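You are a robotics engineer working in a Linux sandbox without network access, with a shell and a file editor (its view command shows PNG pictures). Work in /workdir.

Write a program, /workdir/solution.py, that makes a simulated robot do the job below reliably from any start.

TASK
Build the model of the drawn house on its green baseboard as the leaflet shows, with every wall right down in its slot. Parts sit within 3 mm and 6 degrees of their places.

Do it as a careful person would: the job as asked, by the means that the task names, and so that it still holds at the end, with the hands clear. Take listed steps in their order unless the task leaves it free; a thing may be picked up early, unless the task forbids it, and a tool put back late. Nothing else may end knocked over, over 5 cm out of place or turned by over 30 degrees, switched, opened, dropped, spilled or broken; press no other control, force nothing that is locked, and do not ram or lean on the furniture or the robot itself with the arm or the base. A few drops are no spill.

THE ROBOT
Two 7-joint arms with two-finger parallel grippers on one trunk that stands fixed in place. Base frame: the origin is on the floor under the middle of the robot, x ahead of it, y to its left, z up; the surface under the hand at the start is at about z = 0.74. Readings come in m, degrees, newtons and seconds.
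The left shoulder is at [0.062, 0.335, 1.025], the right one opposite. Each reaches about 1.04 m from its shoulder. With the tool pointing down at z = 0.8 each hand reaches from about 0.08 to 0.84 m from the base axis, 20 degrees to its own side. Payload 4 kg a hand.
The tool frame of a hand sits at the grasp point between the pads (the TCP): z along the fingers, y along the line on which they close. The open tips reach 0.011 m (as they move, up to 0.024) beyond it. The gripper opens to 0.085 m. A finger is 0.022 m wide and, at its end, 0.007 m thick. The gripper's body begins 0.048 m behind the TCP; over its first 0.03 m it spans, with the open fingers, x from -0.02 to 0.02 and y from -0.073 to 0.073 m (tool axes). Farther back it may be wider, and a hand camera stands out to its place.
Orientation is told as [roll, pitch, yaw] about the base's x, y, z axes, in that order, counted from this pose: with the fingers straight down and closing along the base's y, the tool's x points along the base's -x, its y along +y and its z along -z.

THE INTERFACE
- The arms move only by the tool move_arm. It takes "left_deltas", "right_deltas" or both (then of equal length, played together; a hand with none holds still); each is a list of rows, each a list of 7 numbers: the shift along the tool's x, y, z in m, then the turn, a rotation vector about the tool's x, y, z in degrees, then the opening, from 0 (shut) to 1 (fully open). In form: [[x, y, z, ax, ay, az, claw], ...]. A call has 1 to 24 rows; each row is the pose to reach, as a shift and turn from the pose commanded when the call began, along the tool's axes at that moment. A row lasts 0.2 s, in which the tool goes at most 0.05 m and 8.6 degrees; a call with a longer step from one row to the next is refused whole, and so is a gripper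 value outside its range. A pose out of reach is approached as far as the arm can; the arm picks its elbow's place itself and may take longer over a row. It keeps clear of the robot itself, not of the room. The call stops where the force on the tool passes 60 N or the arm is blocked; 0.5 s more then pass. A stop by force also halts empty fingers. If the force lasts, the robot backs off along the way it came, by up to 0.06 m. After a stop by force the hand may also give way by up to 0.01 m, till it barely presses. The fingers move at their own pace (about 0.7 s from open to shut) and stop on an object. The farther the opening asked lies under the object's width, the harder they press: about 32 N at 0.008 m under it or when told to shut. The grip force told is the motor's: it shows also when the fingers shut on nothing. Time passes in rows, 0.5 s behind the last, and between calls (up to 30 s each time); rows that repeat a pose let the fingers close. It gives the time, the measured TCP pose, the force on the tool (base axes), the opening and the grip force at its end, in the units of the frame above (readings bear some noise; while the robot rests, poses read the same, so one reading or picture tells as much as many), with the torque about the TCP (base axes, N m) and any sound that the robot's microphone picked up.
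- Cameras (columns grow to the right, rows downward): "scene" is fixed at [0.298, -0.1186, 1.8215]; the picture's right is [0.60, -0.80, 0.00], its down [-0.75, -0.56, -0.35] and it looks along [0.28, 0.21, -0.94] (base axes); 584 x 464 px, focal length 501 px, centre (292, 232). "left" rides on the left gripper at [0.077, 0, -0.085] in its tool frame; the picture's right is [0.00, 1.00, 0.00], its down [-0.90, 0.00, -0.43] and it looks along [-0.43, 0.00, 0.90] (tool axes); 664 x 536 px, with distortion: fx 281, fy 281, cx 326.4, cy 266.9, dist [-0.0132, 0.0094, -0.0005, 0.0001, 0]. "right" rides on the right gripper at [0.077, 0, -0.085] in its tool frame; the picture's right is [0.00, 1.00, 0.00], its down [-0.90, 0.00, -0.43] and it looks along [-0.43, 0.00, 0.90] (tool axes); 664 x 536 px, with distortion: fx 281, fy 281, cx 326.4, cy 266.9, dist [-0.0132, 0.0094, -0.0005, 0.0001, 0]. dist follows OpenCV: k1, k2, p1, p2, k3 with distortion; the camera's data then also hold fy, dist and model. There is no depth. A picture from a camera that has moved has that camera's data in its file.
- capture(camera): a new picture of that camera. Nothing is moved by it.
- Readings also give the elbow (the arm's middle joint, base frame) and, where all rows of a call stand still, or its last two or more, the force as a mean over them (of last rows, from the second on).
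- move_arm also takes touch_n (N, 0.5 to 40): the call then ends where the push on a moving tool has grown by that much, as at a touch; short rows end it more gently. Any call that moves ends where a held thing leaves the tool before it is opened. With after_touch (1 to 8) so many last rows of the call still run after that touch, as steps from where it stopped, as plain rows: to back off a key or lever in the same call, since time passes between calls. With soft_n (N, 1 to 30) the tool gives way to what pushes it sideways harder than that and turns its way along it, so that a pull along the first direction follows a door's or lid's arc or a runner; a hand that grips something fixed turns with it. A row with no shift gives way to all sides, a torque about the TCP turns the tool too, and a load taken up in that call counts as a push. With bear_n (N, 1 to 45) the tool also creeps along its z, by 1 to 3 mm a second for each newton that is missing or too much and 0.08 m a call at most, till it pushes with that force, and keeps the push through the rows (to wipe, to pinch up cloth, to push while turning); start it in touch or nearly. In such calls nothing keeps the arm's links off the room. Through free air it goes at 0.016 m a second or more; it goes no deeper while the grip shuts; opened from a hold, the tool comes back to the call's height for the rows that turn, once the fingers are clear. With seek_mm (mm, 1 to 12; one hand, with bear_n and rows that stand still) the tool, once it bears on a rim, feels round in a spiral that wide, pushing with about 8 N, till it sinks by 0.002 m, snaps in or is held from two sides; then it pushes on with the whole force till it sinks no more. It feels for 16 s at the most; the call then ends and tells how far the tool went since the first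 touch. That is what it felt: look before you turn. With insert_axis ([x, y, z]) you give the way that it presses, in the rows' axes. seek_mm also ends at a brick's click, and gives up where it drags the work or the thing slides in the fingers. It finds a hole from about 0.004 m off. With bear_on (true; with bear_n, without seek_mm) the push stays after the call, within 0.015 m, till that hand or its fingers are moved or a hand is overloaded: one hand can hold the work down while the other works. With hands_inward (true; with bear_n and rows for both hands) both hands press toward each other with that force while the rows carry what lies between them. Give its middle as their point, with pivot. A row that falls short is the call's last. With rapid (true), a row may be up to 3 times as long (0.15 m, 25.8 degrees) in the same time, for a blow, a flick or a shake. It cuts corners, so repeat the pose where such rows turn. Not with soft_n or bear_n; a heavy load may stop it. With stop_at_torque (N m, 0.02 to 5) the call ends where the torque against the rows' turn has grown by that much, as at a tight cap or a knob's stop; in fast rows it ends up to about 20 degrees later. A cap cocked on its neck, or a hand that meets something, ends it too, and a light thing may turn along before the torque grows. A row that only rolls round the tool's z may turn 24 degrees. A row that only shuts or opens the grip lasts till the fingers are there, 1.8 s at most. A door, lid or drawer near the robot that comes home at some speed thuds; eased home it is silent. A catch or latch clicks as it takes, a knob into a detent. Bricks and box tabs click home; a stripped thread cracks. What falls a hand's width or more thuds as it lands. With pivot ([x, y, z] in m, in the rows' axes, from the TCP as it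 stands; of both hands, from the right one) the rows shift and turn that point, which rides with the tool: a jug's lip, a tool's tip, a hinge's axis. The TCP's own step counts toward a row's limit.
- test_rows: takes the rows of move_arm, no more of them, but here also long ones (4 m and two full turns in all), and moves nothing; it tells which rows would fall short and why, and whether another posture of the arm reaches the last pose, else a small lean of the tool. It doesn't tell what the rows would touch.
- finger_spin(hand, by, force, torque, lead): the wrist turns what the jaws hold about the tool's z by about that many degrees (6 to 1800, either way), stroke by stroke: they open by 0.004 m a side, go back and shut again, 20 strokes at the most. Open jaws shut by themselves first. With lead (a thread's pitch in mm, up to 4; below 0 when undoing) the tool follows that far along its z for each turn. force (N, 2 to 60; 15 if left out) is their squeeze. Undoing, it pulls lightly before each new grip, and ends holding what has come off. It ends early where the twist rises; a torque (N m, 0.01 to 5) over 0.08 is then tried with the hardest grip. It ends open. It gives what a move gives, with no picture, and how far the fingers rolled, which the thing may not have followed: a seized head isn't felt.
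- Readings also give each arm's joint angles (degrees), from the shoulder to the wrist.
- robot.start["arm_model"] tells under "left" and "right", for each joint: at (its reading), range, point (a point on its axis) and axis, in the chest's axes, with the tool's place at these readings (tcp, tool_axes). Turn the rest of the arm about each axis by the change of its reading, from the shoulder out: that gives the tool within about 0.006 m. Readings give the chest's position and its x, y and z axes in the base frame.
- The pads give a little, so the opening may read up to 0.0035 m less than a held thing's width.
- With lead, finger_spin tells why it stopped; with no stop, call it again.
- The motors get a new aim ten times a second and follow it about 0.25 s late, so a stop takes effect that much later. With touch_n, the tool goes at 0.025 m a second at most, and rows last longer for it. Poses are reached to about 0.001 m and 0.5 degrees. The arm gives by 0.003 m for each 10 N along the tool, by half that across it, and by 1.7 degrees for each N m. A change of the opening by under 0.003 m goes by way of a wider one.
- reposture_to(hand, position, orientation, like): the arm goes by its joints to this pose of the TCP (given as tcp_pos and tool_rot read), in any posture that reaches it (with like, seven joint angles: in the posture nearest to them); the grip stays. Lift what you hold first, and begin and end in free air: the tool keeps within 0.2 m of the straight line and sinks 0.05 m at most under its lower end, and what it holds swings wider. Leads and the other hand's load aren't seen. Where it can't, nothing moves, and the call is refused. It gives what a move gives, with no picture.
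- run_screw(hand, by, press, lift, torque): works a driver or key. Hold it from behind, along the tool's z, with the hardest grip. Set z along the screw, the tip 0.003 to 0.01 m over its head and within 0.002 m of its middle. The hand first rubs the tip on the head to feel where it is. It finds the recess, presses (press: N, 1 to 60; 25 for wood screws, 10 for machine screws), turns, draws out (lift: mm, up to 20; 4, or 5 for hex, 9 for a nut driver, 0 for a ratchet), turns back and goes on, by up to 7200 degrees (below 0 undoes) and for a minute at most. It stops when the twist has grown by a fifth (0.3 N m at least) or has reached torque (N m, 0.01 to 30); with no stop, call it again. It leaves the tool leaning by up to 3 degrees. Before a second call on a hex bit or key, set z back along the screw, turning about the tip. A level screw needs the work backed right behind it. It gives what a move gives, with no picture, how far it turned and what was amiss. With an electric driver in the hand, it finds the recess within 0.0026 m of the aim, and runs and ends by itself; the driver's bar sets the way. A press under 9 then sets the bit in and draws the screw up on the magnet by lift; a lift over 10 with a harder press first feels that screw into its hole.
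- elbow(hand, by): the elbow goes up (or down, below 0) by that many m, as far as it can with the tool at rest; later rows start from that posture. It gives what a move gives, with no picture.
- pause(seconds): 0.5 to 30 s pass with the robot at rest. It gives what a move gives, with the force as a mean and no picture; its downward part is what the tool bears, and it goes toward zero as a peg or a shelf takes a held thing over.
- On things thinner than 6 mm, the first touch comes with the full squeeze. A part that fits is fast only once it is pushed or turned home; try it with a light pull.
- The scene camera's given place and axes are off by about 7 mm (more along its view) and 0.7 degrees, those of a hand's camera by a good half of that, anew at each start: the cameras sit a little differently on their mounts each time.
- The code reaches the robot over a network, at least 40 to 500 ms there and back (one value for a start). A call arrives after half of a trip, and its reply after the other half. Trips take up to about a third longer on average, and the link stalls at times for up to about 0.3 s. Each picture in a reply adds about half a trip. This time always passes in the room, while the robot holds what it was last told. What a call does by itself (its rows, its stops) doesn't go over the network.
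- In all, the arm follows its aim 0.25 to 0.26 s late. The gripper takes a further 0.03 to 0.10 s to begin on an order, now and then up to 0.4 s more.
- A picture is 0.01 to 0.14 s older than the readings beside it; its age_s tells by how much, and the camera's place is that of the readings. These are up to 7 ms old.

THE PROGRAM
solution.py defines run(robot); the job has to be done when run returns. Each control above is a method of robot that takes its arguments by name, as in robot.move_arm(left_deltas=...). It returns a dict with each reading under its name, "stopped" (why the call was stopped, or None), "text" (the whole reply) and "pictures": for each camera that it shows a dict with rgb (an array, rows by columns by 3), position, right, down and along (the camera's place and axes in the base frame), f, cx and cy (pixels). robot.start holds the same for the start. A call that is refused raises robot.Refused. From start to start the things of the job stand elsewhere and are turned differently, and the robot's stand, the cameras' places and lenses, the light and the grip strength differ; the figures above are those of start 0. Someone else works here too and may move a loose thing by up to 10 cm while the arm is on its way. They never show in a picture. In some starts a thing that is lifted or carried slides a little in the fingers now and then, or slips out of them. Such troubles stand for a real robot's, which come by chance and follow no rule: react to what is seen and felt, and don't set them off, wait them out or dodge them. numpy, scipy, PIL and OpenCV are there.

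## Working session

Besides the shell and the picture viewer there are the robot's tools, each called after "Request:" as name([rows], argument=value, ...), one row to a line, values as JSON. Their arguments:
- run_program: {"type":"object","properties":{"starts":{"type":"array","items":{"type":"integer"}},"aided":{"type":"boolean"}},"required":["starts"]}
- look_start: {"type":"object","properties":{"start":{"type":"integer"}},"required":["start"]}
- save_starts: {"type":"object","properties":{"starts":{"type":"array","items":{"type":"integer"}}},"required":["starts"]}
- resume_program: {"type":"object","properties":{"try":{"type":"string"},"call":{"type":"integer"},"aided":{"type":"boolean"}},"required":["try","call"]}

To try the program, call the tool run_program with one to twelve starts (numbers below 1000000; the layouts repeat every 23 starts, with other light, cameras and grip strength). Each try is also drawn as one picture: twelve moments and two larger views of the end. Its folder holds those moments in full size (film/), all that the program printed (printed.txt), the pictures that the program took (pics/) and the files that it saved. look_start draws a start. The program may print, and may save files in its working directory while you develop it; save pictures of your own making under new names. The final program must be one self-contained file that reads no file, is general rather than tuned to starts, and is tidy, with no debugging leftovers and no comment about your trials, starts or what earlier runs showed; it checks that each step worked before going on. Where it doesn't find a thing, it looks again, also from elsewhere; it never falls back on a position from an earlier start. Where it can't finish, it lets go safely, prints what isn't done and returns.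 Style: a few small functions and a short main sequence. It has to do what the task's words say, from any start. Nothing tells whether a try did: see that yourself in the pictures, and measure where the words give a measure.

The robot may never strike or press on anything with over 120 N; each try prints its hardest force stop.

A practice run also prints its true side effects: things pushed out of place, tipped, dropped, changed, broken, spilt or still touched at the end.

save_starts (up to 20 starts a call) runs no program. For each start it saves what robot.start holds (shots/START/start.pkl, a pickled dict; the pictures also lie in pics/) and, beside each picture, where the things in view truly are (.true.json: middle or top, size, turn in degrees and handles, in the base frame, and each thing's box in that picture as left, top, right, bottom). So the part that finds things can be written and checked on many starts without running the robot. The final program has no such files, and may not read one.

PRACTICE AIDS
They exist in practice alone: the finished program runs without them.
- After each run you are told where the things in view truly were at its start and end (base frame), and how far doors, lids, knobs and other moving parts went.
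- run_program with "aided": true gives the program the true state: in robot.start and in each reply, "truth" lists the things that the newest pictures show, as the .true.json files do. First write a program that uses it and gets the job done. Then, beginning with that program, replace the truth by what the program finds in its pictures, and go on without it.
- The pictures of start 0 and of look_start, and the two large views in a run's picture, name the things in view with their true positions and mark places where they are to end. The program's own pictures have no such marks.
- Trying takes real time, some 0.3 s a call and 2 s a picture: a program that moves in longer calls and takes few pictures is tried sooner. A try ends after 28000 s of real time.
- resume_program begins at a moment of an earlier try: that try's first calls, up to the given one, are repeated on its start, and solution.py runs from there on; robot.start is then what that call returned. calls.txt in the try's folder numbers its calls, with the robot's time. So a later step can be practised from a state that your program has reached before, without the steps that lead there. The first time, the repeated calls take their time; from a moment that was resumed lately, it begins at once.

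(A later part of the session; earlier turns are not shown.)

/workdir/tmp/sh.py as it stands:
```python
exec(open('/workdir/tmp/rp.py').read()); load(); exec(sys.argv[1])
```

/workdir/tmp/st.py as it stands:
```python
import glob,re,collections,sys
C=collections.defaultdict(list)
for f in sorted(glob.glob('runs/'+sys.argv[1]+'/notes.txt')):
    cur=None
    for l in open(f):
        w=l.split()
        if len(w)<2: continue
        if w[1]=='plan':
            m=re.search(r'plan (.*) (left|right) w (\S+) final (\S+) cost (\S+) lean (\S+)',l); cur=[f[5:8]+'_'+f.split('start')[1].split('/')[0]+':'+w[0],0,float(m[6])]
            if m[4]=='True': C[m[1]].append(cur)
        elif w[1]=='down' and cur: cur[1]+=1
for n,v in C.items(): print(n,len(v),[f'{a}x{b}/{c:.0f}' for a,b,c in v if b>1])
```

Request:
run_program(starts=[93,99,100,101,102,104,108,111])

```text
start 93: the program ran to its end; ended at 980 s after 463 calls; force stops 0; side effects: none; picture: runs/020_start93/film.png
truly, at the start (base frame, m): model baseboard middle [0.665, 0.05, 0.749], turned -90.0 degrees; arched door wall middle [0.674, 0.275, 0.777], turned -79.0 degrees; arched window wall middle [0.526, 0.246, 0.777], turned -79.0 degrees; tall glazed wall middle [0.576, 0.256, 0.777], turned -79.0 degrees; short plain wall middle [0.772, 0.294, 0.777], turned -79.0 degrees; long plain wall middle [0.601, 0.385, 0.777], turned -79.0 degrees; wing end wall middle [0.625, 0.265, 0.777], turned -79.0 degrees; wing back wall middle [0.65, 0.395, 0.777], turned -79.0 degrees; wing window wall middle [0.503, 0.366, 0.777], turned -79.0 degrees; short upper wall middle [0.748, 0.414, 0.774], turned -79.0 degrees; long upper wall middle [0.699, 0.404, 0.774], turned -79.0 degrees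; low glazed wall middle [0.723, 0.285, 0.774], turned -79.0 degrees; long boarded wall middle [0.552, 0.375, 0.774], turned -79.0 degrees; porch column middle [0.526, 0.083, 0.777], turned -105.0 degrees; porch column middle [0.513, 0.035, 0.777], turned -105.0 degrees; model staircase middle [0.518, -0.046, 0.766], turned 53.0 degrees
truly, at the end (base frame, m): model baseboard middle [0.665, 0.05, 0.749], turned -90.0 degrees; arched window wall middle [0.649, 0.017, 0.781], turned -90.0 degrees; short plain wall middle [0.689, 0.035, 0.781], turned 0.0 degrees; wing window wall middle [0.677, 0.101, 0.781], turned -90.0 degrees; short upper wall middle [0.69, 0.036, 0.844], turned 0.0 degrees; long upper wall middle [0.729, -0.012, 0.844], turned 90.0 degrees; long boarded wall middle [0.649, -0.011, 0.844], turned -90.0 degrees; porch column middle [0.609, 0.029, 0.781], turned -68.0 degrees; porch column middle [0.609, -0.054, 0.781], turned -113.0 degrees; porch deck middle [0.667, -0.012, 0.826], turned -90.0 degrees; wing canopy middle [0.69, 0.106, 0.823], turned -90.0 degrees; wing upper storey middle [0.699, 0.099, 0.844], turned 90.0 degrees; skylight roof middle [0.699, 0.099, 0.87], turned 90.0 degrees; water tank roof middle [0.688, -0.012, 0.882], turned -90.0 degrees; slotted wall holder middle [0.636, 0.339, 0.747], turned -79.0 degrees
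The house is built.
calls 464 pics 170 cpu 120

start 99: the program ran to its end; ended at 1042 s after 506 calls; force stops 0; side effects: none; picture: runs/020_start99/film.png
truly, at the start (base frame, m): model baseboard middle [0.744, 0.091, 0.749], turned -81.0 degrees; arched door wall middle [0.683, 0.331, 0.777], turned -86.0 degrees; arched window wall middle [0.533, 0.322, 0.777], turned -86.0 degrees; tall glazed wall middle [0.583, 0.325, 0.777], turned -86.0 degrees; short plain wall middle [0.783, 0.338, 0.777], turned -86.0 degrees; long plain wall middle [0.625, 0.45, 0.777], turned -86.0 degrees; wing end wall middle [0.633, 0.328, 0.777], turned -86.0 degrees; wing back wall middle [0.675, 0.453, 0.777], turned -86.0 degrees; wing window wall middle [0.526, 0.444, 0.777], turned -86.0 degrees; short upper wall middle [0.775, 0.459, 0.774], turned -86.0 degrees; long upper wall middle [0.725, 0.456, 0.774], turned -86.0 degrees; low glazed wall middle [0.733, 0.334, 0.774], turned -86.0 degrees; long boarded wall middle [0.576, 0.447, 0.774], turned -86.0 degrees; porch column middle [0.522, 0.097, 0.777], turned -86.0 degrees; porch column middle [0.526, 0.047, 0.777], turned -86.0 degrees; model staircase middle [0.598, -0.034, 0.766], turned 27.0 degrees
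truly, at the end (base frame, m): model baseboard middle [0.722, 0.085, 0.749], turned -75.0 degrees; arched window wall middle [0.715, 0.049, 0.781], turned -75.0 degrees; short plain wall middle [0.749, 0.078, 0.781], turned -165.0 degrees; short upper wall middle [0.749, 0.078, 0.844], turned -165.0 degrees; long upper wall middle [0.801, 0.042, 0.844], turned 106.0 degrees; long boarded wall middle [0.724, 0.02, 0.844], turned 106.0 degrees; porch column middle [0.673, 0.051, 0.781], turned -52.0 degrees; porch deck middle [0.741, 0.025, 0.826], turned -74.0 degrees; wing canopy middle [0.732, 0.146, 0.823], turned -74.0 degrees; wing upper storey middle [0.743, 0.143, 0.844], turned -74.0 degrees; skylight roof middle [0.743, 0.143, 0.87], turned -74.0 degrees; water tank roof middle [0.763, 0.032, 0.883], turned -75.0 degrees; slotted wall holder middle [0.653, 0.4, 0.747], turned -86.0 degrees
Trying again: the left arm was stopped on its way
The house is built.
calls 507 pics 183 cpu 165

start 100: the program ran to its end; ended at 1127 s after 538 calls; force stops 0; side effects: none; picture: runs/020_start100/film.png
truly, at the start (base frame, m): model baseboard middle [0.72, -0.113, 0.749], turned -90.0 degrees; arched door wall middle [0.683, 0.142, 0.777], turned -93.0 degrees; arched window wall middle [0.534, 0.15, 0.777], turned -93.0 degrees; tall glazed wall middle [0.584, 0.147, 0.777], turned -93.0 degrees; short plain wall middle [0.783, 0.137, 0.777], turned -93.0 degrees; long plain wall middle [0.64, 0.267, 0.777], turned -93.0 degrees; wing end wall middle [0.633, 0.145, 0.777], turned -93.0 degrees; wing back wall middle [0.69, 0.264, 0.777], turned -93.0 degrees; wing window wall middle [0.54, 0.272, 0.777], turned -93.0 degrees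; short upper wall middle [0.789, 0.259, 0.774], turned -93.0 degrees; long upper wall middle [0.739, 0.262, 0.774], turned -93.0 degrees; low glazed wall middle [0.733, 0.14, 0.774], turned -93.0 degrees; long boarded wall middle [0.59, 0.269, 0.774], turned -93.0 degrees; porch column middle [0.561, -0.084, 0.777], turned -77.0 degrees; porch column middle [0.572, -0.133, 0.777], turned -77.0 degrees; model staircase middle [0.566, -0.204, 0.766], turned 117.0 degrees
truly, at the end (base frame, m): model baseboard middle [0.701, -0.111, 0.749], turned -95.0 degrees; arched window wall middle [0.682, -0.143, 0.781], turned -95.0 degrees; short plain wall middle [0.724, -0.127, 0.781], turned -5.0 degrees; wing window wall middle [0.717, -0.061, 0.781], turned -95.0 degrees; short upper wall middle [0.723, -0.126, 0.844], turned 175.0 degrees; long boarded wall middle [0.68, -0.171, 0.844], turned -95.0 degrees; porch column middle [0.643, -0.126, 0.781], turned -117.0 degrees; porch column middle [0.636, -0.21, 0.781], turned -72.0 degrees; porch deck middle [0.697, -0.172, 0.826], turned -95.0 degrees; wing canopy middle [0.73, -0.057, 0.823], turned -95.0 degrees; wing upper storey middle [0.738, -0.065, 0.844], turned 85.0 degrees; skylight roof middle [0.738, -0.066, 0.87], turned -95.0 degrees; water tank roof middle [0.719, -0.175, 0.882], turned -95.0 degrees
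The house is built.
calls 539 pics 193 cpu 126

start 101: the program ran to its end; ended at 1257 s after 561 calls; force stops 0; side effects: none; picture: runs/020_start101/film.png
truly, at the start (base frame, m): model baseboard middle [0.694, -0.052, 0.749], turned -93.0 degrees; arched door wall middle [0.692, 0.156, 0.777], turned -88.0 degrees; arched window wall middle [0.542, 0.149, 0.777], turned -88.0 degrees; tall glazed wall middle [0.592, 0.151, 0.777], turned -88.0 degrees; short plain wall middle [0.792, 0.16, 0.777], turned -88.0 degrees; long plain wall middle [0.637, 0.275, 0.777], turned -88.0 degrees; wing end wall middle [0.642, 0.154, 0.777], turned -88.0 degrees; wing back wall middle [0.687, 0.278, 0.777], turned -88.0 degrees; wing window wall middle [0.537, 0.271, 0.777], turned -88.0 degrees; short upper wall middle [0.787, 0.282, 0.774], turned -88.0 degrees; long upper wall middle [0.737, 0.28, 0.774], turned -88.0 degrees; low glazed wall middle [0.742, 0.158, 0.774], turned -88.0 degrees; long boarded wall middle [0.587, 0.273, 0.774], turned -88.0 degrees; porch column middle [0.53, 0.006, 0.777], turned -88.0 degrees; porch column middle [0.532, -0.044, 0.777], turned -88.0 degrees; model staircase middle [0.825, -0.059, 0.766], turned 10.0 degrees
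truly, at the end (base frame, m): model baseboard middle [0.694, -0.053, 0.749], turned -93.0 degrees; arched window wall middle [0.677, -0.086, 0.781], turned -93.0 degrees; short plain wall middle [0.717, -0.068, 0.781], turned 177.0 degrees; wing window wall middle [0.708, -0.003, 0.781], turned 87.0 degrees; short upper wall middle [0.718, -0.068, 0.844], turned -3.0 degrees; long boarded wall middle [0.676, -0.114, 0.844], turned 87.0 degrees; porch column middle [0.633, -0.154, 0.781], turned -115.0 degrees; porch column middle [0.637, -0.07, 0.781], turned -116.0 degrees; porch deck middle [0.694, -0.115, 0.826], turned -93.0 degrees; wing canopy middle [0.722, 0.001, 0.823], turned -93.0 degrees; wing upper storey middle [0.731, -0.006, 0.844], turned 87.0 degrees; skylight roof middle [0.731, -0.006, 0.87], turned -93.0 degrees; water tank roof middle [0.715, -0.116, 0.882], turned 87.0 degrees
Trying again: the left arm was stopped on its way
The house is built.
calls 562 pics 205 cpu 207

start 102: the program ran to its end; ended at 1336 s after 576 calls; force stops 0; side effects: none; picture: runs/020_start102/film.png
truly, at the start (base frame, m): model baseboard middle [0.723, -0.063, 0.749], turned -93.0 degrees; arched door wall middle [0.716, 0.177, 0.777], turned -97.0 degrees; arched window wall middle [0.567, 0.196, 0.777], turned -97.0 degrees; tall glazed wall middle [0.617, 0.19, 0.777], turned -97.0 degrees; short plain wall middle [0.815, 0.165, 0.777], turned -97.0 degrees; long plain wall middle [0.681, 0.305, 0.777], turned -97.0 degrees; wing end wall middle [0.667, 0.183, 0.777], turned -97.0 degrees; wing back wall middle [0.731, 0.299, 0.777], turned -97.0 degrees; wing window wall middle [0.582, 0.317, 0.777], turned -97.0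 degrees; short upper wall middle [0.83, 0.287, 0.774], turned -97.0 degrees; long upper wall middle [0.78, 0.293, 0.774], turned -97.0 degrees; low glazed wall middle [0.766, 0.171, 0.774], turned -97.0 degrees; long boarded wall middle [0.632, 0.311, 0.774], turned -97.0 degrees; porch column middle [0.556, 0.067, 0.777], turned -113.0 degrees; porch column middle [0.537, 0.021, 0.777], turned -113.0 degrees; model staircase middle [0.575, -0.138, 0.766], turned -106.0 degrees
truly, at the end (base frame, m): model baseboard middle [0.722, -0.063, 0.749], turned -93.0 degrees; arched window wall middle [0.705, -0.096, 0.781], turned -93.0 degrees; short plain wall middle [0.746, -0.079, 0.781], turned 177.0 degrees; wing window wall middle [0.738, -0.014, 0.781], turned -93.0 degrees; short upper wall middle [0.745, -0.079, 0.844], turned 177.0 degrees; long boarded wall middle [0.704, -0.124, 0.844], turned -93.0 degrees; porch column middle [0.665, -0.081, 0.781], turned -138.0 degrees; porch column middle [0.661, -0.164, 0.781], turned -138.0 degrees; porch deck middle [0.721, -0.125, 0.826], turned -93.0 degrees; wing canopy middle [0.751, -0.009, 0.823], turned -93.0 degrees; wing upper storey middle [0.759, -0.016, 0.844], turned 87.0 degrees; skylight roof middle [0.759, -0.016, 0.87], turned -93.0 degrees; water tank roof middle [0.743, -0.125, 0.883], turned 87.0 degrees
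Trying again: the fingers missed the wing deck
The house is built.
calls 577 pics 207 cpu 148

start 104: the program ran to its end; ended at 1169 s after 521 calls; force stops 0; side effects: none; picture: runs/020_start104/film.png
truly, at the start (base frame, m): model baseboard middle [0.735, 0.113, 0.749], turned -81.0 degrees; arched door wall middle [0.683, 0.346, 0.777], turned -92.0 degrees; arched window wall middle [0.533, 0.352, 0.777], turned -92.0 degrees; tall glazed wall middle [0.583, 0.35, 0.777], turned -92.0 degrees; short plain wall middle [0.783, 0.342, 0.777], turned -92.0 degrees; long plain wall middle [0.639, 0.47, 0.777], turned -92.0 degrees; wing end wall middle [0.633, 0.348, 0.777], turned -92.0 degrees; wing back wall middle [0.688, 0.468, 0.777], turned -92.0 degrees; wing window wall middle [0.539, 0.474, 0.777], turned -92.0 degrees; short upper wall middle [0.788, 0.464, 0.774], turned -92.0 degrees; long upper wall middle [0.738, 0.466, 0.774], turned -92.0 degrees; low glazed wall middle [0.733, 0.344, 0.774], turned -92.0 degrees; long boarded wall middle [0.589, 0.472, 0.774], turned -92.0 degrees; porch column middle [0.534, 0.076, 0.777], turned -99.0 degrees; porch column middle [0.526, 0.027, 0.777], turned -99.0 degrees; model staircase middle [0.536, 0.147, 0.766], turned -13.0 degrees
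truly, at the end (base frame, m): model baseboard middle [0.716, 0.109, 0.749], turned -76.0 degrees; arched window wall middle [0.708, 0.073, 0.781], turned 104.0 degrees; short plain wall middle [0.743, 0.101, 0.781], turned -166.0 degrees; short upper wall middle [0.742, 0.102, 0.844], turned -167.0 degrees; long upper wall middle [0.793, 0.065, 0.845], turned 104.0 degrees; long boarded wall middle [0.715, 0.045, 0.844], turned 104.0 degrees; porch column middle [0.666, 0.076, 0.781], turned -53.0 degrees; porch deck middle [0.733, 0.05, 0.826], turned -76.0 degrees; wing canopy middle [0.727, 0.17, 0.823], turned -76.0 degrees; wing upper storey middle [0.738, 0.166, 0.844], turned -76.0 degrees; skylight roof middle [0.738, 0.166, 0.87], turned -76.0 degrees; water tank roof middle [0.754, 0.055, 0.882], turned -76.0 degrees; slotted wall holder middle [0.661, 0.417, 0.747], turned -92.0 degrees
The house is built.
calls 522 pics 188 cpu 143

start 108: the program ran to its end; ended at 1160 s after 525 calls; force stops 0; side effects: none; picture: runs/020_start108/film.png
truly, at the start (base frame, m): model baseboard middle [0.722, -0.017, 0.749], turned -89.0 degrees; arched door wall middle [0.677, 0.239, 0.777], turned -88.0 degrees; arched window wall middle [0.527, 0.232, 0.777], turned -88.0 degrees; tall glazed wall middle [0.577, 0.234, 0.777], turned -88.0 degrees; short plain wall middle [0.777, 0.243, 0.777], turned -88.0 degrees; long plain wall middle [0.622, 0.358, 0.777], turned -88.0 degrees; wing end wall middle [0.627, 0.236, 0.777], turned -88.0 degrees; wing back wall middle [0.671, 0.36, 0.777], turned -88.0 degrees; wing window wall middle [0.522, 0.354, 0.777], turned -88.0 degrees; short upper wall middle [0.771, 0.365, 0.774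], turned -88.0 degrees; long upper wall middle [0.721, 0.363, 0.774], turned -88.0 degrees; low glazed wall middle [0.727, 0.241, 0.774], turned -88.0 degrees; long boarded wall middle [0.572, 0.356, 0.774], turned -88.0 degrees; porch column middle [0.597, 0.043, 0.777], turned -108.0 degrees; porch column middle [0.582, -0.005, 0.777], turned -108.0 degrees; model staircase middle [0.531, -0.038, 0.766], turned 93.0 degrees
truly, at the end (base frame, m): model baseboard middle [0.705, -0.019, 0.749], turned -94.0 degrees; arched window wall middle [0.688, -0.051, 0.781], turned 86.0 degrees; short plain wall middle [0.729, -0.034, 0.781], turned -4.0 degrees; wing window wall middle [0.72, 0.031, 0.781], turned -93.0 degrees; short upper wall middle [0.727, -0.036, 0.844], turned 177.0 degrees; low glazed wall middle [0.723, -0.131, 0.844], turned -4.0 degrees; long boarded wall middle [0.685, -0.081, 0.844], turned -93.0 degrees; porch column middle [0.643, -0.119, 0.781], turned -116.0 degrees; porch column middle [0.648, -0.035, 0.781], turned -117.0 degrees; porch deck middle [0.703, -0.082, 0.826], turned -93.0 degrees; wing canopy middle [0.733, 0.034, 0.823], turned -94.0 degrees; wing upper storey middle [0.742, 0.026, 0.844], turned -94.0 degrees; skylight roof middle [0.742, 0.026, 0.87], turned -94.0 degrees; water tank roof middle [0.726, -0.083, 0.882], turned 87.0 degrees
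Trying again: the arched window wall met something on its way down
The house is built.
calls 526 pics 190 cpu 174

start 111: the program ran to its end; ended at 1253 s after 569 calls; force stops 0; side effects: none; picture: runs/020_start111/film.png
truly, at the start (base frame, m): model baseboard middle [0.716, 0.1, 0.749], turned -87.0 degrees; arched door wall middle [0.728, 0.342, 0.777], turned -88.0 degrees; arched window wall middle [0.578, 0.337, 0.777], turned -88.0 degrees; tall glazed wall middle [0.628, 0.339, 0.777], turned -88.0 degrees; short plain wall middle [0.828, 0.346, 0.777], turned -88.0 degrees; long plain wall middle [0.674, 0.463, 0.777], turned -88.0 degrees; wing end wall middle [0.678, 0.341, 0.777], turned -88.0 degrees; wing back wall middle [0.724, 0.464, 0.777], turned -88.0 degrees; wing window wall middle [0.574, 0.459, 0.777], turned -88.0 degrees; short upper wall middle [0.824, 0.467, 0.774], turned -88.0 degrees; long upper wall middle [0.774, 0.466, 0.774], turned -88.0 degrees; low glazed wall middle [0.778, 0.344, 0.774], turned -88.0 degrees; long boarded wall middle [0.624, 0.461, 0.774], turned -88.0 degrees; porch column middle [0.53, 0.178, 0.777], turned -90.0 degrees; porch column middle [0.529, 0.128, 0.777], turned -90.0 degrees; model staircase middle [0.576, 0.106, 0.766], turned 97.0 degrees
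truly, at the end (base frame, m): model baseboard middle [0.699, 0.098, 0.749], turned -83.0 degrees; arched window wall middle [0.687, 0.064, 0.781], turned -83.0 degrees; short plain wall middle [0.724, 0.087, 0.781], turned -173.0 degrees; wing window wall middle [0.704, 0.15, 0.781], turned 97.0 degrees; short upper wall middle [0.724, 0.087, 0.844], turned -173.0 degrees; long boarded wall middle [0.691, 0.034, 0.844], turned 97.0 degrees; porch column middle [0.645, 0.072, 0.781], turned -61.0 degrees; porch deck middle [0.709, 0.037, 0.826], turned -82.0 degrees; wing canopy middle [0.717, 0.157, 0.823], turned -82.0 degrees; wing upper storey middle [0.727, 0.151, 0.844], turned -82.0 degrees; skylight roof middle [0.728, 0.151, 0.87], turned -82.0 degrees; water tank roof middle [0.731, 0.04, 0.882], turned 97.0 degrees
Trying again: the tall glazed wall met something on its way down
The house is built.
calls 570 pics 207 cpu 183
```

```bash
cd /workdir && for s in 99 101 108 111 102; do echo == $s; grep -n -B7 -A9 MISHAP runs/020_start$s/notes.txt | cut -c1-230; done; python tmp/st.py "020_*"
```

```text
== 99
110- 209 relocate wing window wall 0.97 [-50.50 12.58 11.02 0.04 0.73 -179.89]
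111- 209 placed wing window wall [-0.00 -0.58 0.02 -0.46 0.02 0.11]
112- 209 plan wing back wall left w 8 final True cost 0.66 lean 15.00 [763.05 148.38 751.00 0.00 0.00 105.11]
113- 212 relocate wall rack 0.97 [653.15 391.02 740.00 0.00 0.00 -86.57]
114- 212 relocate wing back wall 0.95 [-60.99 25.01 7.04 -0.02 0.12 0.06]
115- 215 at grip [0.28 0.39 -1.50 -0.26 0.18 -0.21] 7.70
116- 217    >> 451.60 stopped in row 12 (left hand): the held thing left the tool; the commanded pose is now the measured one [0.00 -0.10 0.40]
117: 217 MISHAP the left arm was stopped on its way
118- 230 fallen wing back wall 1.31 [665.57 369.25 786.22] [-24.93 -22.90 46.22] up [0.00 0.00 1.00]
119- 238 fallen wing back wall 1.50 [665.46 369.21 786.28] [-0.11 -0.03 46.28] up [0.00 0.00 1.00]
120- 238 plan wing back wall left w 8 final True cost 0.60 lean 15.15 [763.05 148.38 751.00 0.00 0.00 -74.89]
121- 240 relocate wing back wall 0.93 [665.43 369.43 754.46 0.32 0.03 69.91]
122- 243 at grip [0.42 -0.61 0.42 -0.38 -0.15 0.04] 7.80
123- 249 relocate baseboard 0.94 [722.11 85.03 740.00 0.00 0.00 -74.90]
124- 249 measure wing back wall 0.91 [-2.93 1.80 80.68 -0.02 -0.25 -0.63] slip [0.16 -0.54 -0.49 -0.39 -0.20 -0.20] gap 7.80
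125- 252 relocate baseboard 0.87 [721.84 85.16 740.00 0.00 0.00 -74.89]
126- 252 measure wing back wall 0.91 [-2.01 0.34 15.51 -0.16 0.31 0.50] slip [-0.05 0.11 0.20 0.04 0.04 0.09] gap 7.80
== 101
178- 332 relocate low glazed wall 0.90 [47.37 22.22 9.85 0.39 0.43 90.20]
179- 332 placed low glazed wall [0.22 0.63 -0.15 0.52 0.03 0.20]
180- 332 plan short upper wall left w 8 final True cost 5.21 lean 22.50 [717.27 -67.57 817.00 -0.01 -0.12 -2.73]
181- 334 relocate wall rack 0.97 [664.24 215.64 740.00 0.00 0.00 -87.55]
182- 334 relocate short upper wall 0.91 [-60.98 124.99 6.86 0.00 -0.11 0.09]
183- 337 at grip [-0.36 0.97 -0.85 -0.24 -0.30 -0.16] 8.10
184- 339    >> 737.80 heard: thud | stopped in row 12 (left hand): the held thing left the tool; the commanded pose is now the measured one [0.40 1.20 -0.60]
185: 339 MISHAP the left arm was stopped on its way
186- 352 fallen short upper wall 0.19 [898.26 197.00 788.01] [138.05 26.76 48.01] up [-0.94 0.35 0.01]
187- 360 fallen short upper wall 0.25 [907.20 154.77 768.19] [-3.01 -15.46 28.19] up [0.05 0.08 1.00]
188- 368 fallen short upper wall 0.25 [908.73 224.28 772.65] [42.45 -52.01 32.65] up [0.96 0.29 -0.01]
189- 376 fallen short upper wall 1.26 [740.98 391.76 775.40] [-19.22 71.53 35.40] up [-1.00 0.00 -0.00]
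190- 384 fallen short upper wall 1.22 [740.95 391.18 774.94] [-0.03 -0.58 34.94] up [1.00 0.00 0.00]
191- 384 plan short upper wall left w 8 final False cost 10.83 lean 0.23 [678.40 34.58 793.00 23.51 -87.75 23.51]
192- 386 relocate short upper wall 0.80 [741.03 421.60 774.82 69.28 -68.98 69.48]
193- 389 at grip [0.26 -0.67 -0.04 0.14 0.43 0.49] 7.70
194- 394 measure short upper wall 0.78 [136.15 0.29 -0.76 -0.12 -0.87 0.14] slip [0.71 -0.02 1.05 -0.47 -0.75 -0.31] gap 7.70
== 108
64- 129 plan arched window wall right w 8 final True cost 3.03 lean 7.50 [687.22 -47.82 751.00 -0.00 -0.00 -94.32]
65- 133 relocate wall rack 0.96 [649.17 298.69 740.00 0.00 0.00 -87.40]
66- 133 relocate arched window wall 0.86 [61.28 -125.05 7.31 -0.04 -0.34 -0.06]
67- 136 at grip [0.97 0.41 -0.62 -0.13 -0.06 -0.07] 8.20
68- 141 relocate baseboard 0.89 [705.26 -16.27 740.00 -0.00 -0.00 -94.21]
69- 141 measure arched window wall 0.89 [-1.91 -1.12 80.60 -0.22 0.64 -0.50] slip [0.37 -0.08 -0.68 -0.12 0.78 -0.21] gap 8.20
70- 142    >> 337.80 stopped in row 14 (right hand): touch [-0.50 -0.60 1.00]
71: 142 MISHAP the arched window wall met something on its way down
72- 144 plan arched window wall right w 8 final True cost 2.46 lean 6.90 [686.87 -48.01 751.00 0.00 0.00 85.79]
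73- 149 relocate baseboard 0.87 [705.29 -16.18 740.00 -0.00 -0.00 -94.22]
74- 149 measure arched window wall 0.88 [1.61 2.24 81.07 -0.05 -0.10 -0.00] slip [-0.19 0.04 -0.03 0.02 -0.47 0.03] gap 8.20
75- 152 relocate baseboard 0.81 [705.25 -15.97 740.00 -0.00 -0.00 -94.21]
76- 152 measure arched window wall 0.84 [2.58 2.07 14.96 -0.18 -0.52 0.34] slip [0.66 -0.15 0.09 -0.13 -0.42 0.37] gap 8.20
77- 153 down [0.37 -0.39 0.53 -0.03 -0.01 -0.12]
78- 158 relocate baseboard 0.85 [705.42 -15.98 740.00 -0.00 -0.00 -94.22]
79- 158 relocate arched window wall 0.86 [32.53 -15.71 11.03 0.26 -0.20 179.96]
80- 158 placed arched window wall [0.47 -0.29 0.03 -0.13 -0.16 -0.04]
== 111
173- 338 fallen tall glazed wall 0.43 [737.31 -6.62 782.80] [0.59 2.97 42.80] up [0.00 0.02 1.00]
174- 338 plan tall glazed wall right w 8 final True cost 2.58 lean 15.21 [737.02 -7.34 751.00 0.00 0.00 7.50]
175- 340 relocate tall glazed wall 0.74 [737.44 -5.71 750.97 1.42 -0.05 7.55]
176- 343 at grip [0.62 1.03 0.13 -0.25 0.06 -0.03] 8.10
177- 348 relocate baseboard 0.90 [698.75 98.31 740.00 0.00 0.00 -82.64]
178- 348 measure tall glazed wall 0.80 [-4.03 2.56 108.38 0.02 -0.20 0.38] slip [-1.46 -0.42 0.15 -0.17 0.02 -0.19] gap 8.10
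179- 349    >> 780.30 stopped in row 14 (right hand): touch [-0.20 0.70 0.40]
180: 349 MISHAP the tall glazed wall met something on its way down
181- 351 plan tall glazed wall right w 8 final True cost 1.34 lean 14.80 [736.64 -7.70 751.00 0.00 0.00 7.36]
182- 355 relocate baseboard 0.90 [698.46 98.38 740.00 0.00 0.00 -82.62]
183- 355 measure tall glazed wall 0.80 [0.39 3.20 106.95 0.06 0.37 -0.28] slip [0.08 -0.17 -0.25 -0.03 0.20 -0.10] gap 8.10
184- 358 relocate baseboard 0.84 [698.58 98.38 740.00 0.00 0.00 -82.59]
185- 358 measure tall glazed wall 0.77 [0.97 3.56 15.43 0.00 -1.06 0.18] slip [0.25 0.09 0.45 0.02 -0.54 0.03] gap 8.10
186- 359 down [0.21 -0.54 0.39 -0.08 -0.02 0.26]
187- 364 relocate baseboard 0.89 [698.49 98.24 740.00 0.00 0.00 -82.60]
188- 364 relocate tall glazed wall 0.90 [110.31 24.10 10.72 0.21 -0.40 90.94]
189- 364 placed tall glazed wall [0.10 -0.31 -0.28 -0.12 -0.39 0.94]
== 102
167- 310 relocate right column 0.88 [103.90 -56.02 10.88 0.07 0.02 -45.00]
168- 310 placed right column [-0.05 -0.08 -0.12 0.06 0.04 -0.00]
169- 310 review tall glazed wall 0.52 [0.09 0.32 -0.11 0.33 -0.03 -0.15]
170- 314 recognise wing deck [0.78 0.55 0.49 0.32 0.14 0.04] [769.23 -299.35 740.00 -0.00 -0.00 -113.89]
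171- 314 plan wing deck right w 56 final True cost 3.21 lean 15.00 [750.39 -9.45 807.00 -0.00 -0.00 -93.25]
172- 316 relocate wing deck 0.87 [769.70 -298.92 740.00 -0.00 -0.00 -113.92]
173- 319 at grip [0.89 -0.64 0.05 -0.14 -0.10 -0.21] 0.00
174: 319 MISHAP the fingers missed the wing deck
175- 328 recognise wing deck [0.73 0.48 0.28 0.08 0.07 0.04] [838.34 -260.51 740.00 -0.00 -0.00 -117.71]
176- 328 plan wing deck right w 56 final True cost 3.57 lean 30.00 [750.39 -9.45 807.00 -0.00 -0.00 -93.25]
177- 330 relocate wing deck 0.80 [838.90 -259.80 740.00 -0.00 -0.00 -117.75]
178- 333 at grip [-0.76 -1.06 -0.77 0.22 -0.20 -0.22] 56.10
179- 339 relocate baseboard 0.93 [721.98 -63.29 740.00 -0.00 -0.00 -93.22]
180- 339 measure wing deck 0.71 [2.07 2.58 30.57 0.02 -0.02 -0.51] slip [0.06 1.92 -0.18 -0.18 -0.07 -0.34] gap 56.10
181- 342 relocate baseboard 0.95 [722.10 -63.28 740.00 -0.00 -0.00 -93.20]
182- 342 measure wing deck 0.70 [-1.80 1.11 12.19 0.06 0.35 -0.15] slip [-0.02 -0.17 0.03 0.01 0.34 -0.11] gap 56.10
183- 343 down [-0.08 -0.37 0.54 0.03 0.09 -0.15]
staircase 8 []
tall glazed wall 10 []
short plain wall 8 []
arched door wall 8 []
arched window wall 9 []
long plain wall 8 ['020_104:171x2/30']
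wing end wall 8 ['020_102:182x2/15']
wing window wall 8 []
wing back wall 9 ['020_99:238x2/15']
left column 8 ['020_102:266x2/0', '020_108:257x2/0']
right column 8 ['020_111:250x2/0']
wing deck 9 []
porch deck 8 []
low glazed wall 8 []
short upper wall 9 []
long boarded wall 8 []
long upper wall 8 ['020_102:477x2/38']
wing storey 8 ['020_111:494x2/38']
wing roof 8 []
main roof 8 []
```

```bash
cd /workdir && sed -n 135,178p runs/020_start111/notes.txt | cut -c1-230; echo; sed -n 184,215p runs/020_start101/notes.txt | cut -c1-230; grep -h "review" runs/020_*/notes.txt | cut -c1-160
```

```text
 250 plan right column left w 15 final True cost 0.09 lean 0.00 [656.86 -12.27 751.00 0.00 0.00 -82.67]
 253 relocate column holder 0.95 [529.36 153.12 740.00 -0.00 -0.00 -90.68]
 253 relocate right column 0.84 [24.95 -0.08 7.02 -0.08 0.04 -0.00]
 256 at grip [-0.77 0.09 -1.05 -0.21 -0.21 0.11] 14.80
 261 relocate baseboard 0.90 [699.14 98.25 740.00 0.00 0.00 -82.63]
 261 measure right column 0.68 [1.08 -0.21 82.72 -0.82 0.33 0.37] slip [0.06 0.38 -0.22 -0.71 0.35 -0.00] gap 14.80
 264 relocate baseboard 0.82 [699.09 98.08 740.00 0.00 0.00 -82.65]
 264 measure right column 0.62 [-2.28 0.94 12.11 -0.99 0.52 0.01] slip [-0.41 -1.53 -1.06 -1.11 0.35 0.00] gap 14.80
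 265    >> 561.90 stopped in row 15 (left hand): touch [0.30 0.20 -0.40]
 265 down [0.29 0.23 4.60 -0.05 0.01 0.05]
 268 relocate baseboard 0.79 [699.04 98.13 740.00 0.00 0.00 -82.66]
 268 measure right column 0.59 [0.12 -0.91 14.98 -0.47 0.25 0.01] slip [0.02 0.57 1.31 -0.40 0.25 0.00] gap 14.80
 269 down [0.02 0.60 0.82 0.09 -0.02 -0.04]
 274 relocate baseboard 0.87 [699.07 98.31 740.00 0.00 0.00 -82.66]
 274 relocate right column 0.88 [103.78 -55.82 10.84 0.12 -0.02 -0.02]
 274 placed right column [-0.22 0.18 -0.16 0.12 -0.02 -0.02]
 279 recognise wing deck [0.73 0.67 0.44 0.41 0.30 0.03] [745.95 -149.66 740.00 0.00 0.00 101.76]
 279 plan wing deck right w 14 final False cost 6.15 lean 0.00 [574.01 17.49 740.00 -0.00 -0.00 -90.00]
 281 relocate wing deck 0.96 [745.61 -151.10 740.00 0.00 0.00 101.68]
 284 at grip [1.35 -0.20 -1.16 -0.00 0.20 0.08] 13.90
 290 measure wing deck 0.86 [1.34 0.57 91.81 -0.50 -0.15 0.05] slip [2.60 0.12 -1.13 -0.10 0.02 0.15] gap 13.90
 293 measure wing deck 0.90 [-0.66 0.35 7.42 0.34 0.38 0.01] slip [-0.00 -0.00 -0.20 0.10 0.01 -0.06] gap 13.90
 294 down [-0.14 -0.30 -0.07 0.00 0.13 0.09]
 299 relocate wing deck 0.86 [574.00 18.10 740.00 0.00 0.00 -89.99]
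 299 placed wing deck [-0.61 -0.02 0.00 0.00 0.00 0.01]
 299 plan wing deck left w 14 final True cost 0.93 lean 0.00 [716.75 156.80 807.00 0.00 0.00 -82.66]
 303 relocate wing deck 0.86 [573.82 18.39 740.00 -0.00 -0.00 -90.09]
 306 at grip [1.03 0.80 0.84 0.10 -0.20 -0.09] 14.10
 311 relocate baseboard 0.88 [698.80 98.08 740.00 0.00 0.00 -82.62]
 311 measure wing deck 0.82 [-1.71 2.34 31.29 -0.20 -0.53 -0.46] slip [-0.93 0.26 0.95 0.08 -0.40 -0.21] gap 14.10
 314 relocate baseboard 0.90 [698.87 98.24 740.00 0.00 0.00 -82.61]
 314 measure wing deck 0.87 [0.54 -1.57 12.46 0.06 0.30 0.15] slip [-0.15 -0.04 -0.23 0.09 0.15 0.11] gap 14.10
 315 down [0.66 1.09 -0.08 0.07 -0.06 0.11]
 320 relocate baseboard 0.72 [699.02 98.09 740.00 0.00 0.00 -82.70]
 320 relocate wing deck 0.91 [-55.54 26.62 66.41 0.19 0.05 0.28]
 320 placed wing deck [0.21 1.62 -0.59 0.19 0.05 0.28]
 320 review tall glazed wall 0.45 [0.03 -0.31 0.10 -0.38 0.24 -0.36]
 329 fallen tall glazed wall 0.43 [736.72 -9.59 782.54] [11.53 -39.93 42.54] up [-0.00 0.06 1.00]
 338 fallen tall glazed wall 0.43 [737.31 -6.62 782.80] [0.59 2.97 42.80] up [0.00 0.02 1.00]
 338 plan tall glazed wall right w 8 final True cost 2.58 lean 15.21 [737.02 -7.34 751.00 0.00 0.00 7.50]
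 340 relocate tall glazed wall 0.74 [737.44 -5.71 750.97 1.42 -0.05 7.55]
 343 at grip [0.62 1.03 0.13 -0.25 0.06 -0.03] 8.10
 348 relocate baseboard 0.90 [698.75 98.31 740.00 0.00 0.00 -82.64]
 348 measure tall glazed wall 0.80 [-4.03 2.56 108.38 0.02 -0.20 0.38] slip [-1.46 -0.42 0.15 -0.17 0.02 -0.19] gap 8.10

 339    >> 737.80 heard: thud | stopped in row 12 (left hand): the held thing left the tool; the commanded pose is now the measured one [0.40 1.20 -0.60]
 339 MISHAP the left arm was stopped on its way
 352 fallen short upper wall 0.19 [898.26 197.00 788.01] [138.05 26.76 48.01] up [-0.94 0.35 0.01]
 360 fallen short upper wall 0.25 [907.20 154.77 768.19] [-3.01 -15.46 28.19] up [0.05 0.08 1.00]
 368 fallen short upper wall 0.25 [908.73 224.28 772.65] [42.45 -52.01 32.65] up [0.96 0.29 -0.01]
 376 fallen short upper wall 1.26 [740.98 391.76 775.40] [-19.22 71.53 35.40] up [-1.00 0.00 -0.00]
 384 fallen short upper wall 1.22 [740.95 391.18 774.94] [-0.03 -0.58 34.94] up [1.00 0.00 0.00]
 384 plan short upper wall left w 8 final False cost 10.83 lean 0.23 [678.40 34.58 793.00 23.51 -87.75 23.51]
 386 relocate short upper wall 0.80 [741.03 421.60 774.82 69.28 -68.98 69.48]
 389 at grip [0.26 -0.67 -0.04 0.14 0.43 0.49] 7.70
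 394 measure short upper wall 0.78 [136.15 0.29 -0.76 -0.12 -0.87 0.14] slip [0.71 -0.02 1.05 -0.47 -0.75 -0.31] gap 7.70
 398 measure short upper wall 0.88 [8.53 -0.06 -0.66 0.16 0.03 0.20] slip [-0.27 -0.01 0.36 0.24 -0.01 0.13] gap 7.70
 399 down [0.50 0.09 -0.60 0.17 -0.16 -0.08]
 404 relocate short upper wall 0.89 [678.78 34.95 793.00 23.81 -87.69 23.81]
 404 placed short upper wall [0.00 0.13 -0.52 0.38 0.00 0.00]
 404 plan short upper wall left w 8 final True cost 5.21 lean 52.50 [717.27 -67.57 817.00 -0.19 0.01 177.27]
 408 relocate short upper wall 0.76 [678.98 35.01 793.00 23.79 -87.70 23.79]
 411 at grip [0.21 -0.00 0.46 0.08 0.20 -0.09] 7.90
 417 relocate baseboard 0.87 [693.95 -52.65 740.00 -0.00 -0.00 -92.86]
 417 measure short upper wall 0.94 [0.71 -0.88 75.43 0.26 -0.09 -0.04] slip [0.35 0.02 0.94 0.25 0.16 0.08] gap 7.90
 420 relocate baseboard 0.87 [693.91 -52.76 740.00 -0.00 -0.00 -92.83]
 420 measure short upper wall 0.83 [-0.47 0.52 15.49 0.52 0.18 0.25] slip [0.20 0.31 0.15 0.25 -0.18 -0.15] gap 7.90
 421 down [-0.47 0.39 0.10 0.10 0.06 -0.19]
 426 relocate baseboard 0.86 [694.01 -52.48 740.00 -0.00 -0.00 -92.88]
 426 relocate short upper wall 0.86 [-48.07 22.36 9.98 0.10 -0.05 -90.02]
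 426 placed short upper wall [-0.36 -0.07 -0.02 0.10 0.03 -0.02]
 426 plan long boarded wall left w 8 final True cost 2.37 lean 30.00 [674.88 -113.68 816.91 -0.10 -0.09 87.27]
 428 relocate wall rack 0.98 [664.00 215.21 740.00 0.00 0.00 -87.60]
 428 relocate long boarded wall 0.95 [-61.29 -75.12 6.68 -0.07 0.07 0.08]
 431 at grip [-0.11 -0.78 0.49 0.25 -0.13 -0.05] 8.10
 437 relocate baseboard 0.89 [694.29 -52.72 740.00 -0.00 -0.00 -92.89]
 437 measure long boarded wall 0.92 [1.11 2.74 76.44 -0.60 -0.44 -0.04] slip [1.02 -0.16 0.32 -0.22 -0.30 -0.12] gap 8.10
 310 review tall glazed wall 0.52 [0.09 0.32 -0.11 0.33 -0.03 -0.15]
 296 review tall glazed wall 0.49 [0.02 -0.19 -0.01 -0.18 -0.21 -0.01]
 108 review tall glazed wall 0.68 [0.18 -0.58 0.26 -0.29 -0.47 -0.23]
 320 review tall glazed wall 0.45 [0.03 -0.31 0.10 -0.38 0.24 -0.36]
 148 review tall glazed wall 0.67 [-0.08 -0.75 -0.25 -0.96 0.48 0.54]
 302 review tall glazed wall 0.64 [-0.20 0.65 0.04 0.59 -0.20 0.03]
```

```bash
cd /workdir && python tmp/sh.py "
for r,i in (((20,108),142),((20,111),349)):
    L=rd(r)[0]
    for j in range(i-4,i+3):
        n,kw,rep=L[j]
        print(j,n,{k:(len(v),np.round(v[-1],4)) if k.endswith('deltas') else v for k,v in kw.items()},rep.get('t'),rep.get('right_tcp_pos'),rep.get('right_ft_force'),rep.get('right_torque'),rep.get('stopped'))
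"; grep -h "column" runs/020_*/notes.txt | grep -v "recognise\|relocate column holder" | cut -c1-170 | head -90
```

```text
138 move_arm {'right_deltas': (11, array([-0.27,  0.15, -0.11, -0.87,  0.5 ,  6.86,  0.  ]))} 328.1 [0.6861, -0.0473, 0.8968] [0.0, -1.1, 0.4] [-0.02, -0.03, 0.02] None
139 move_arm {'left_deltas': (15, array([  0.17,   0.51,   0.12, -19.12,   5.81, -60.09,   1.  ]))} 332.6 [0.686, -0.047, 0.897] [0.1, -0.8, -0.6] [-0.01, 0.01, 0.0] None
140 capture {'camera': 'right'} None None None None None
141 capture {'camera': 'left'} None None None None None
142 move_arm {'right_deltas': (14, array([-0.01, -0.  ,  0.07, -0.16, -0.64, -0.52,  0.  ])), 'touch_n': 5} 337.8 [0.6843, -0.0452, 0.8347] [-0.5, -0.6, 1.0] [0.0, 0.0, -0.02] stopped in row 14 (right hand): the force on the tool changed by as much as was asked; the commanded pose now lies on the row's line, as far along as the tool got
143 move_arm {'left_deltas': (1, array([ 0., -0., -0., -0.,  0., -0.,  1.]))} 339.5 [0.6843, -0.0452, 0.8347] [-0.1, 0.3, -0.2] [-0.03, 0.02, -0.01] None
144 move_arm {'right_deltas': (7, array([ 0.01,  0.  , -0.06, -0.  , -0.  , -0.  ,  0.  ]))} 342.3 [0.6845, -0.047, 0.8958] [0.6, 0.2, 0.0] [0.03, 0.0, 0.01] None
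345 move_arm {'right_deltas': (4, array([ 0.02, -0.05, -0.04, -1.22, -0.1 , -0.29,  0.  ]))} 770.4 [0.7302, -0.0061, 0.924] [-0.1, 0.7, -0.6] [-0.04, 0.0, -0.02] None
346 move_arm {'left_deltas': (15, array([  0.22,   0.47,   0.12, -19.17,   5.89, -59.98,   1.  ]))} 774.9 [0.7301, -0.006, 0.9242] [-1.1, 1.5, 0.2] [-0.01, 0.0, 0.02] None
347 capture {'camera': 'right'} None None None None None
348 capture {'camera': 'left'} None None None None None
349 move_arm {'right_deltas': (20, array([-0.02, -0.  ,  0.09, -0.12, -0.2 ,  0.36,  0.  ])), 'touch_n': 5} 780.3 [0.7377, -0.0041, 0.8699] [-0.2, 0.7, 0.4] [0.02, -0.08, 0.05] stopped in row 14 (right hand): the force on the tool changed by as much as was asked; the commanded pose now lies on the row's line, as far along as the tool got
350 move_arm {'left_deltas': (1, array([-0.,  0.,  0.,  0.,  0., -0.,  1.]))} 782.0 [0.7362, -0.0038, 0.8701] [-0.5, -0.7, 0.8] [-0.02, -0.06, 0.0] None
351 move_arm {'right_deltas': (6, array([ 0.01, -0.  , -0.05,  0.  , -0.  , -0.  ,  0.  ]))} 784.0 [0.7369, -0.0043, 0.9233] [-0.4, -1.0, -0.5] [0.01, -0.03, 0.01] None
 252 plan left column right w 15 final True cost 0.09 lean 0.00 [643.68 -126.23 751.00 -0.00 -0.00 -117.16]
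 255 relocate left column 0.85 [-25.04 -0.17 6.94 -0.15 0.12 0.01]
 263 measure left column 0.72 [-0.12 1.34 83.03 -1.67 -0.58 0.19] slip [-0.54 0.68 2.27 -1.28 -0.81 -0.01] gap 14.50
 266 measure left column 0.65 [-0.61 -0.22 15.72 -0.20 -0.40 -0.33] slip [0.13 -0.04 0.09 -0.37 -0.29 -0.01] gap 14.50
 272 relocate left column 0.92 [19.72 -56.46 10.70 0.04 0.07 -22.50]
 272 placed left column [-0.08 -0.53 -0.30 0.03 0.08 0.00]
 272 plan right column right w 15 final True cost 0.09 lean 0.00 [636.68 -209.60 751.00 0.00 0.00 -72.13]
 275 relocate right column 0.83 [25.04 -0.12 6.98 -0.08 0.05 0.01]
 283 measure right column 0.52 [1.12 -0.77 84.67 -1.84 -0.20 -0.27] slip [0.47 -0.96 2.38 -1.93 -0.13 0.01] gap 14.50
 286 measure right column 0.67 [0.45 -0.11 14.00 0.07 0.08 0.14] slip [0.39 0.16 0.16 -0.01 -0.08 -0.00] gap 14.50
 292 relocate right column 0.91 [104.12 -56.15 10.50 0.01 0.01 22.50]
 292 placed right column [0.06 -0.19 -0.50 0.01 0.01 0.00]
 224 plan left column right w 15 final True cost 0.09 lean 0.00 [636.92 -70.25 751.00 0.00 0.00 64.76]
 226 relocate left column 0.82 [-25.06 0.16 6.90 0.12 0.02 0.01]
 235 measure left column 0.73 [-0.67 0.53 82.04 1.43 0.67 0.35] slip [0.24 0.23 1.68 1.34 0.84 -0.00] gap 14.50
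 238 measure left column 0.64 [1.39 -0.37 15.69 -0.03 0.23 -0.15] slip [-0.11 -0.19 0.07 -0.04 0.09 -0.01] gap 14.50
 244 relocate left column 0.93 [20.05 -56.51 10.67 -0.06 0.13 157.51]
 244 placed left column [-0.24 0.45 -0.33 0.09 0.06 0.01]
 244 plan right column right w 15 final True cost 0.09 lean 0.00 [632.77 -154.53 751.00 0.00 0.00 64.74]
 247 relocate right column 0.86 [24.94 0.14 6.91 0.11 0.01 0.01]
 255 measure right column 0.70 [-1.34 -1.05 80.42 1.11 0.98 -0.37] slip [0.88 -1.28 0.38 1.46 1.08 -0.01] gap 14.50
 258 measure right column 0.66 [0.69 0.75 16.19 0.44 0.24 0.16] slip [0.04 0.02 0.17 0.17 0.09 0.00] gap 14.50
 264 relocate right column 0.86 [104.16 -56.06 10.80 0.05 0.13 157.51]
 264 placed right column [-0.17 -0.00 -0.20 0.10 -0.02 0.01]
 266 plan left column right w 15 final True cost 0.16 lean 0.00 [665.37 -80.60 751.00 -0.00 -0.00 -138.28]
 269 relocate left column 0.84 [-25.00 -0.07 7.08 -0.13 -0.11 0.00]
 277 measure left column 0.68 [-0.30 2.48 83.73 -1.30 -1.78 0.24] slip [-1.00 0.78 0.78 -1.15 -1.70 0.00] gap 14.40
 280 measure left column 0.70 [-0.56 -0.67 14.06 -0.04 -0.01 -0.14] slip [-0.37 0.21 0.63 -0.21 -0.17 -0.00] gap 14.40
 284 measure left column 0.69 [0.48 -0.45 10.79 -0.27 -0.26 -0.13] slip [0.15 -0.22 -0.26 -0.24 -0.25 0.00] gap 14.40
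 290 relocate left column 0.88 [20.16 -56.38 10.81 0.07 0.03 -45.00]
 290 placed left column [0.38 -0.16 -0.19 0.05 0.05 0.00]
 290 plan right column right w 15 final True cost 0.10 lean 0.00 [660.68 -164.30 751.00 -0.00 -0.00 -138.23]
 293 relocate right column 0.85 [25.08 -0.09 7.09 -0.15 -0.14 0.00]
 301 measure right column 0.72 [0.64 0.64 81.66 0.06 -0.26 0.05] slip [0.43 -0.08 1.85 -0.10 -0.17 -0.00] gap 14.40
 304 measure right column 0.69 [0.92 -0.74 17.11 -0.01 -0.18 0.03] slip [-0.18 0.58 1.09 -0.07 -0.33 -0.00] gap 14.40
 310 relocate right column 0.88 [103.90 -56.02 10.88 0.07 0.02 -45.00]
 310 placed right column [-0.05 -0.08 -0.12 0.06 0.04 -0.00]
 256 plan left column left w 15 final True cost 0.09 lean 0.00 [665.80 76.18 751.00 0.00 0.00 -53.61]
 259 relocate left column 0.79 [-25.02 -0.15 7.25 -0.23 0.08 -0.01]
 267 measure left column 0.64 [-0.23 0.09 81.64 -0.31 -0.12 -0.13] slip [-0.04 0.03 0.84 -0.21 0.02 0.01] gap 14.40
 270 measure left column 0.59 [-0.48 0.82 15.20 0.34 0.00 0.40] slip [0.19 0.61 0.39 0.18 -0.09 0.01] gap 14.40
 276 relocate left column 0.88 [20.11 -55.98 10.78 0.14 0.07 22.49]
 276 placed left column [0.11 -0.02 -0.22 0.15 0.04 -0.01]
 276 plan right column left w 15 final True cost 0.22 lean 7.50 [686.16 -5.80 751.00 0.00 0.00 -76.15]
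 279 relocate right column 0.81 [24.84 -0.16 7.08 -0.12 0.16 -0.01]
 287 measure right column 0.75 [-3.79 0.22 81.07 0.94 -0.20 -0.18] slip [-0.40 -0.19 0.03 0.91 -0.18 -0.01] gap 13.90
 290 measure right column 0.63 [4.08 -0.22 15.63 -0.21 0.01 0.41] slip [0.00 -0.01 -0.03 -0.17 0.08 0.00] gap 13.90
 296 relocate right column 0.90 [104.09 -56.28 10.87 0.19 0.04 -0.02]
 296 placed right column [0.09 -0.28 -0.13 0.19 0.04 -0.02]
 257 plan left column right w 15 final True cost 0.09 lean 0.00 [648.02 -31.90 751.00 0.00 0.00 63.26]
 260 relocate left column 0.85 [-24.89 0.14 7.10 0.12 -0.14 0.00]
 268 measure left column 0.64 [1.42 0.85 83.26 1.64 1.03 -0.05] slip [0.01 0.18 1.72 1.64 1.05 -0.00] gap 14.30
 271 measure left column 0.58 [-0.41 -0.03 14.97 0.08 0.17 -0.12] slip [-0.09 -0.13 0.43 0.25 0.20 -0.01] gap 14.30
 275 measure left column 0.65 [0.73 -1.72 9.31 -3.14 -2.14 -0.13] slip [0.96 -1.85 -1.54 -3.23 -2.26 -0.01] gap 14.30
 282 relocate left column 0.90 [19.76 -56.01 10.78 0.02 -0.09 157.49]
 282 placed left column [0.22 0.10 -0.22 -0.06 -0.03 -0.01]
 282 plan right column right w 15 final True cost 0.12 lean 0.00 [642.78 -119.26 751.00 0.00 0.00 63.95]
 285 relocate right column 0.87 [25.08 0.06 7.12 0.09 -0.03 0.00]
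 293 measure right column 0.63 [-0.35 0.60 81.05 1.47 1.78 -0.01] slip [-0.26 0.16 1.04 1.42 1.85 -0.01] gap 14.50
 296 measure right column 0.58 [-0.14 -0.57 15.77 0.23 0.37 0.04] slip [-0.36 -0.29 0.23 0.20 0.31 -0.02] gap 14.50
 302 relocate right column 0.89 [103.67 -56.14 10.53 0.18 -0.13 157.50]
 302 placed right column [0.25 0.26 -0.47 -0.06 -0.14 -0.00]
 230 plan left column left w 15 final True cost 0.09 lean 0.00 [645.80 70.89 751.00 0.00 0.00 -60.10]
 233 relocate left column 0.81 [-25.13 -0.15 6.96 -0.17 0.09 -0.00]
 241 measure left column 0.62 [-0.33 -0.64 82.14 -0.41 0.82 0.14] slip [-0.21 0.39 -0.08 -0.53 0.64 -0.00] gap 14.50
 244 measure left column 0.74 [0.14 1.41 13.70 -0.25 0.10 0.12] slip [-0.17 -0.24 -0.39 0.07 -0.03 0.00] gap 14.50
 250 relocate left column 0.88 [19.72 -56.26 10.73 0.22 -0.08 22.48]
 250 placed left column [-0.36 -0.13 -0.27 0.20 -0.12 -0.02]
 250 plan right column left w 15 final True cost 0.09 lean 0.00 [656.86 -12.27 751.00 0.00 0.00 -82.67]
 253 relocate right column 0.84 [24.95 -0.08 7.02 -0.08 0.04 -0.00]
 261 measure right column 0.68 [1.08 -0.21 82.72 -0.82 0.33 0.37] slip [0.06 0.38 -0.22 -0.71 0.35 -0.00] gap 14.80
 264 measure right column 0.62 [-2.28 0.94 12.11 -0.99 0.52 0.01] slip [-0.41 -1.53 -1.06 -1.11 0.35 0.00] gap 14.80
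 268 measure right column 0.59 [0.12 -0.91 14.98 -0.47 0.25 0.01] slip [0.02 0.57 1.31 -0.40 0.25 0.00] gap 14.80
 274 relocate right column 0.88 [103.78 -55.82 10.84 0.12 -0.02 -0.02]
 274 placed right column [-0.22 0.18 -0.16 0.12 -0.02 -0.02]
 221 plan left column left w 15 final True cost 0.09 lean 0.00 [608.86 29.93 751.00 0.00 0.00 -67.68]
 224 relocate left column 0.82 [-25.12 -0.20 6.98 -0.19 0.05 -0.01]
 232 measure left column 0.62 [-0.24 -0.13 81.07 -0.35 0.36 -0.23] slip [0.24 0.54 0.60 -0.44 0.26 0.01] gap 14.10
 235 measure left column 0.59 [-0.09 0.72 15.33 -0.36 0.28 0.26] slip [-0.34 0.12 0.03 -0.30 0.26 0.01] gap 14.10
 241 relocate left column 0.85 [20.20 -55.75 10.63 0.03 -0.01 22.48]
 241 placed left column [0.28 0.15 -0.37 0.02 -0.02 -0.02]
 241 plan right column right w 15 final True cost 0.11 lean 0.00 [608.68 -54.27 751.00 -0.00 -0.00 -112.71]
 244 relocate right column 0.87 [25.05 -0.22 6.93 -0.26 -0.07 0.01]
 252 measure right column 0.71 [0.21 0.03 83.94 -0.52 -1.73 -0.08] slip [0.37 0.10 2.12 -0.89 -1.44 0.00] gap 14.20
 255 measure right column 0.65 [-0.09 -0.34 15.05 -0.10 0.13 -0.07] slip [-0.25 0.21 0.16 0.13 0.14 -0.00] gap 14.20
 261 relocate right column 0.91 [103.55 -56.04 10.40 -0.14 0.03 -22.49]
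 261 placed right column [-0.40 -0.21 -0.60 -0.14 -0.00 0.01]
 262 plan left column left w 15 final True cost 0.09 lean 0.00 [673.30 51.36 751.00 0.00 0.00 127.61]
 265 relocate left column 0.84 [-24.94 0.12 7.02 0.05 0.00 -0.00]
 273 measure left column 0.59 [-1.36 0.55 81.30 -0.56 0.91 -0.27] slip [-0.55 -0.44 -0.97 -0.37 0.52 -0.00] gap 13.90
```

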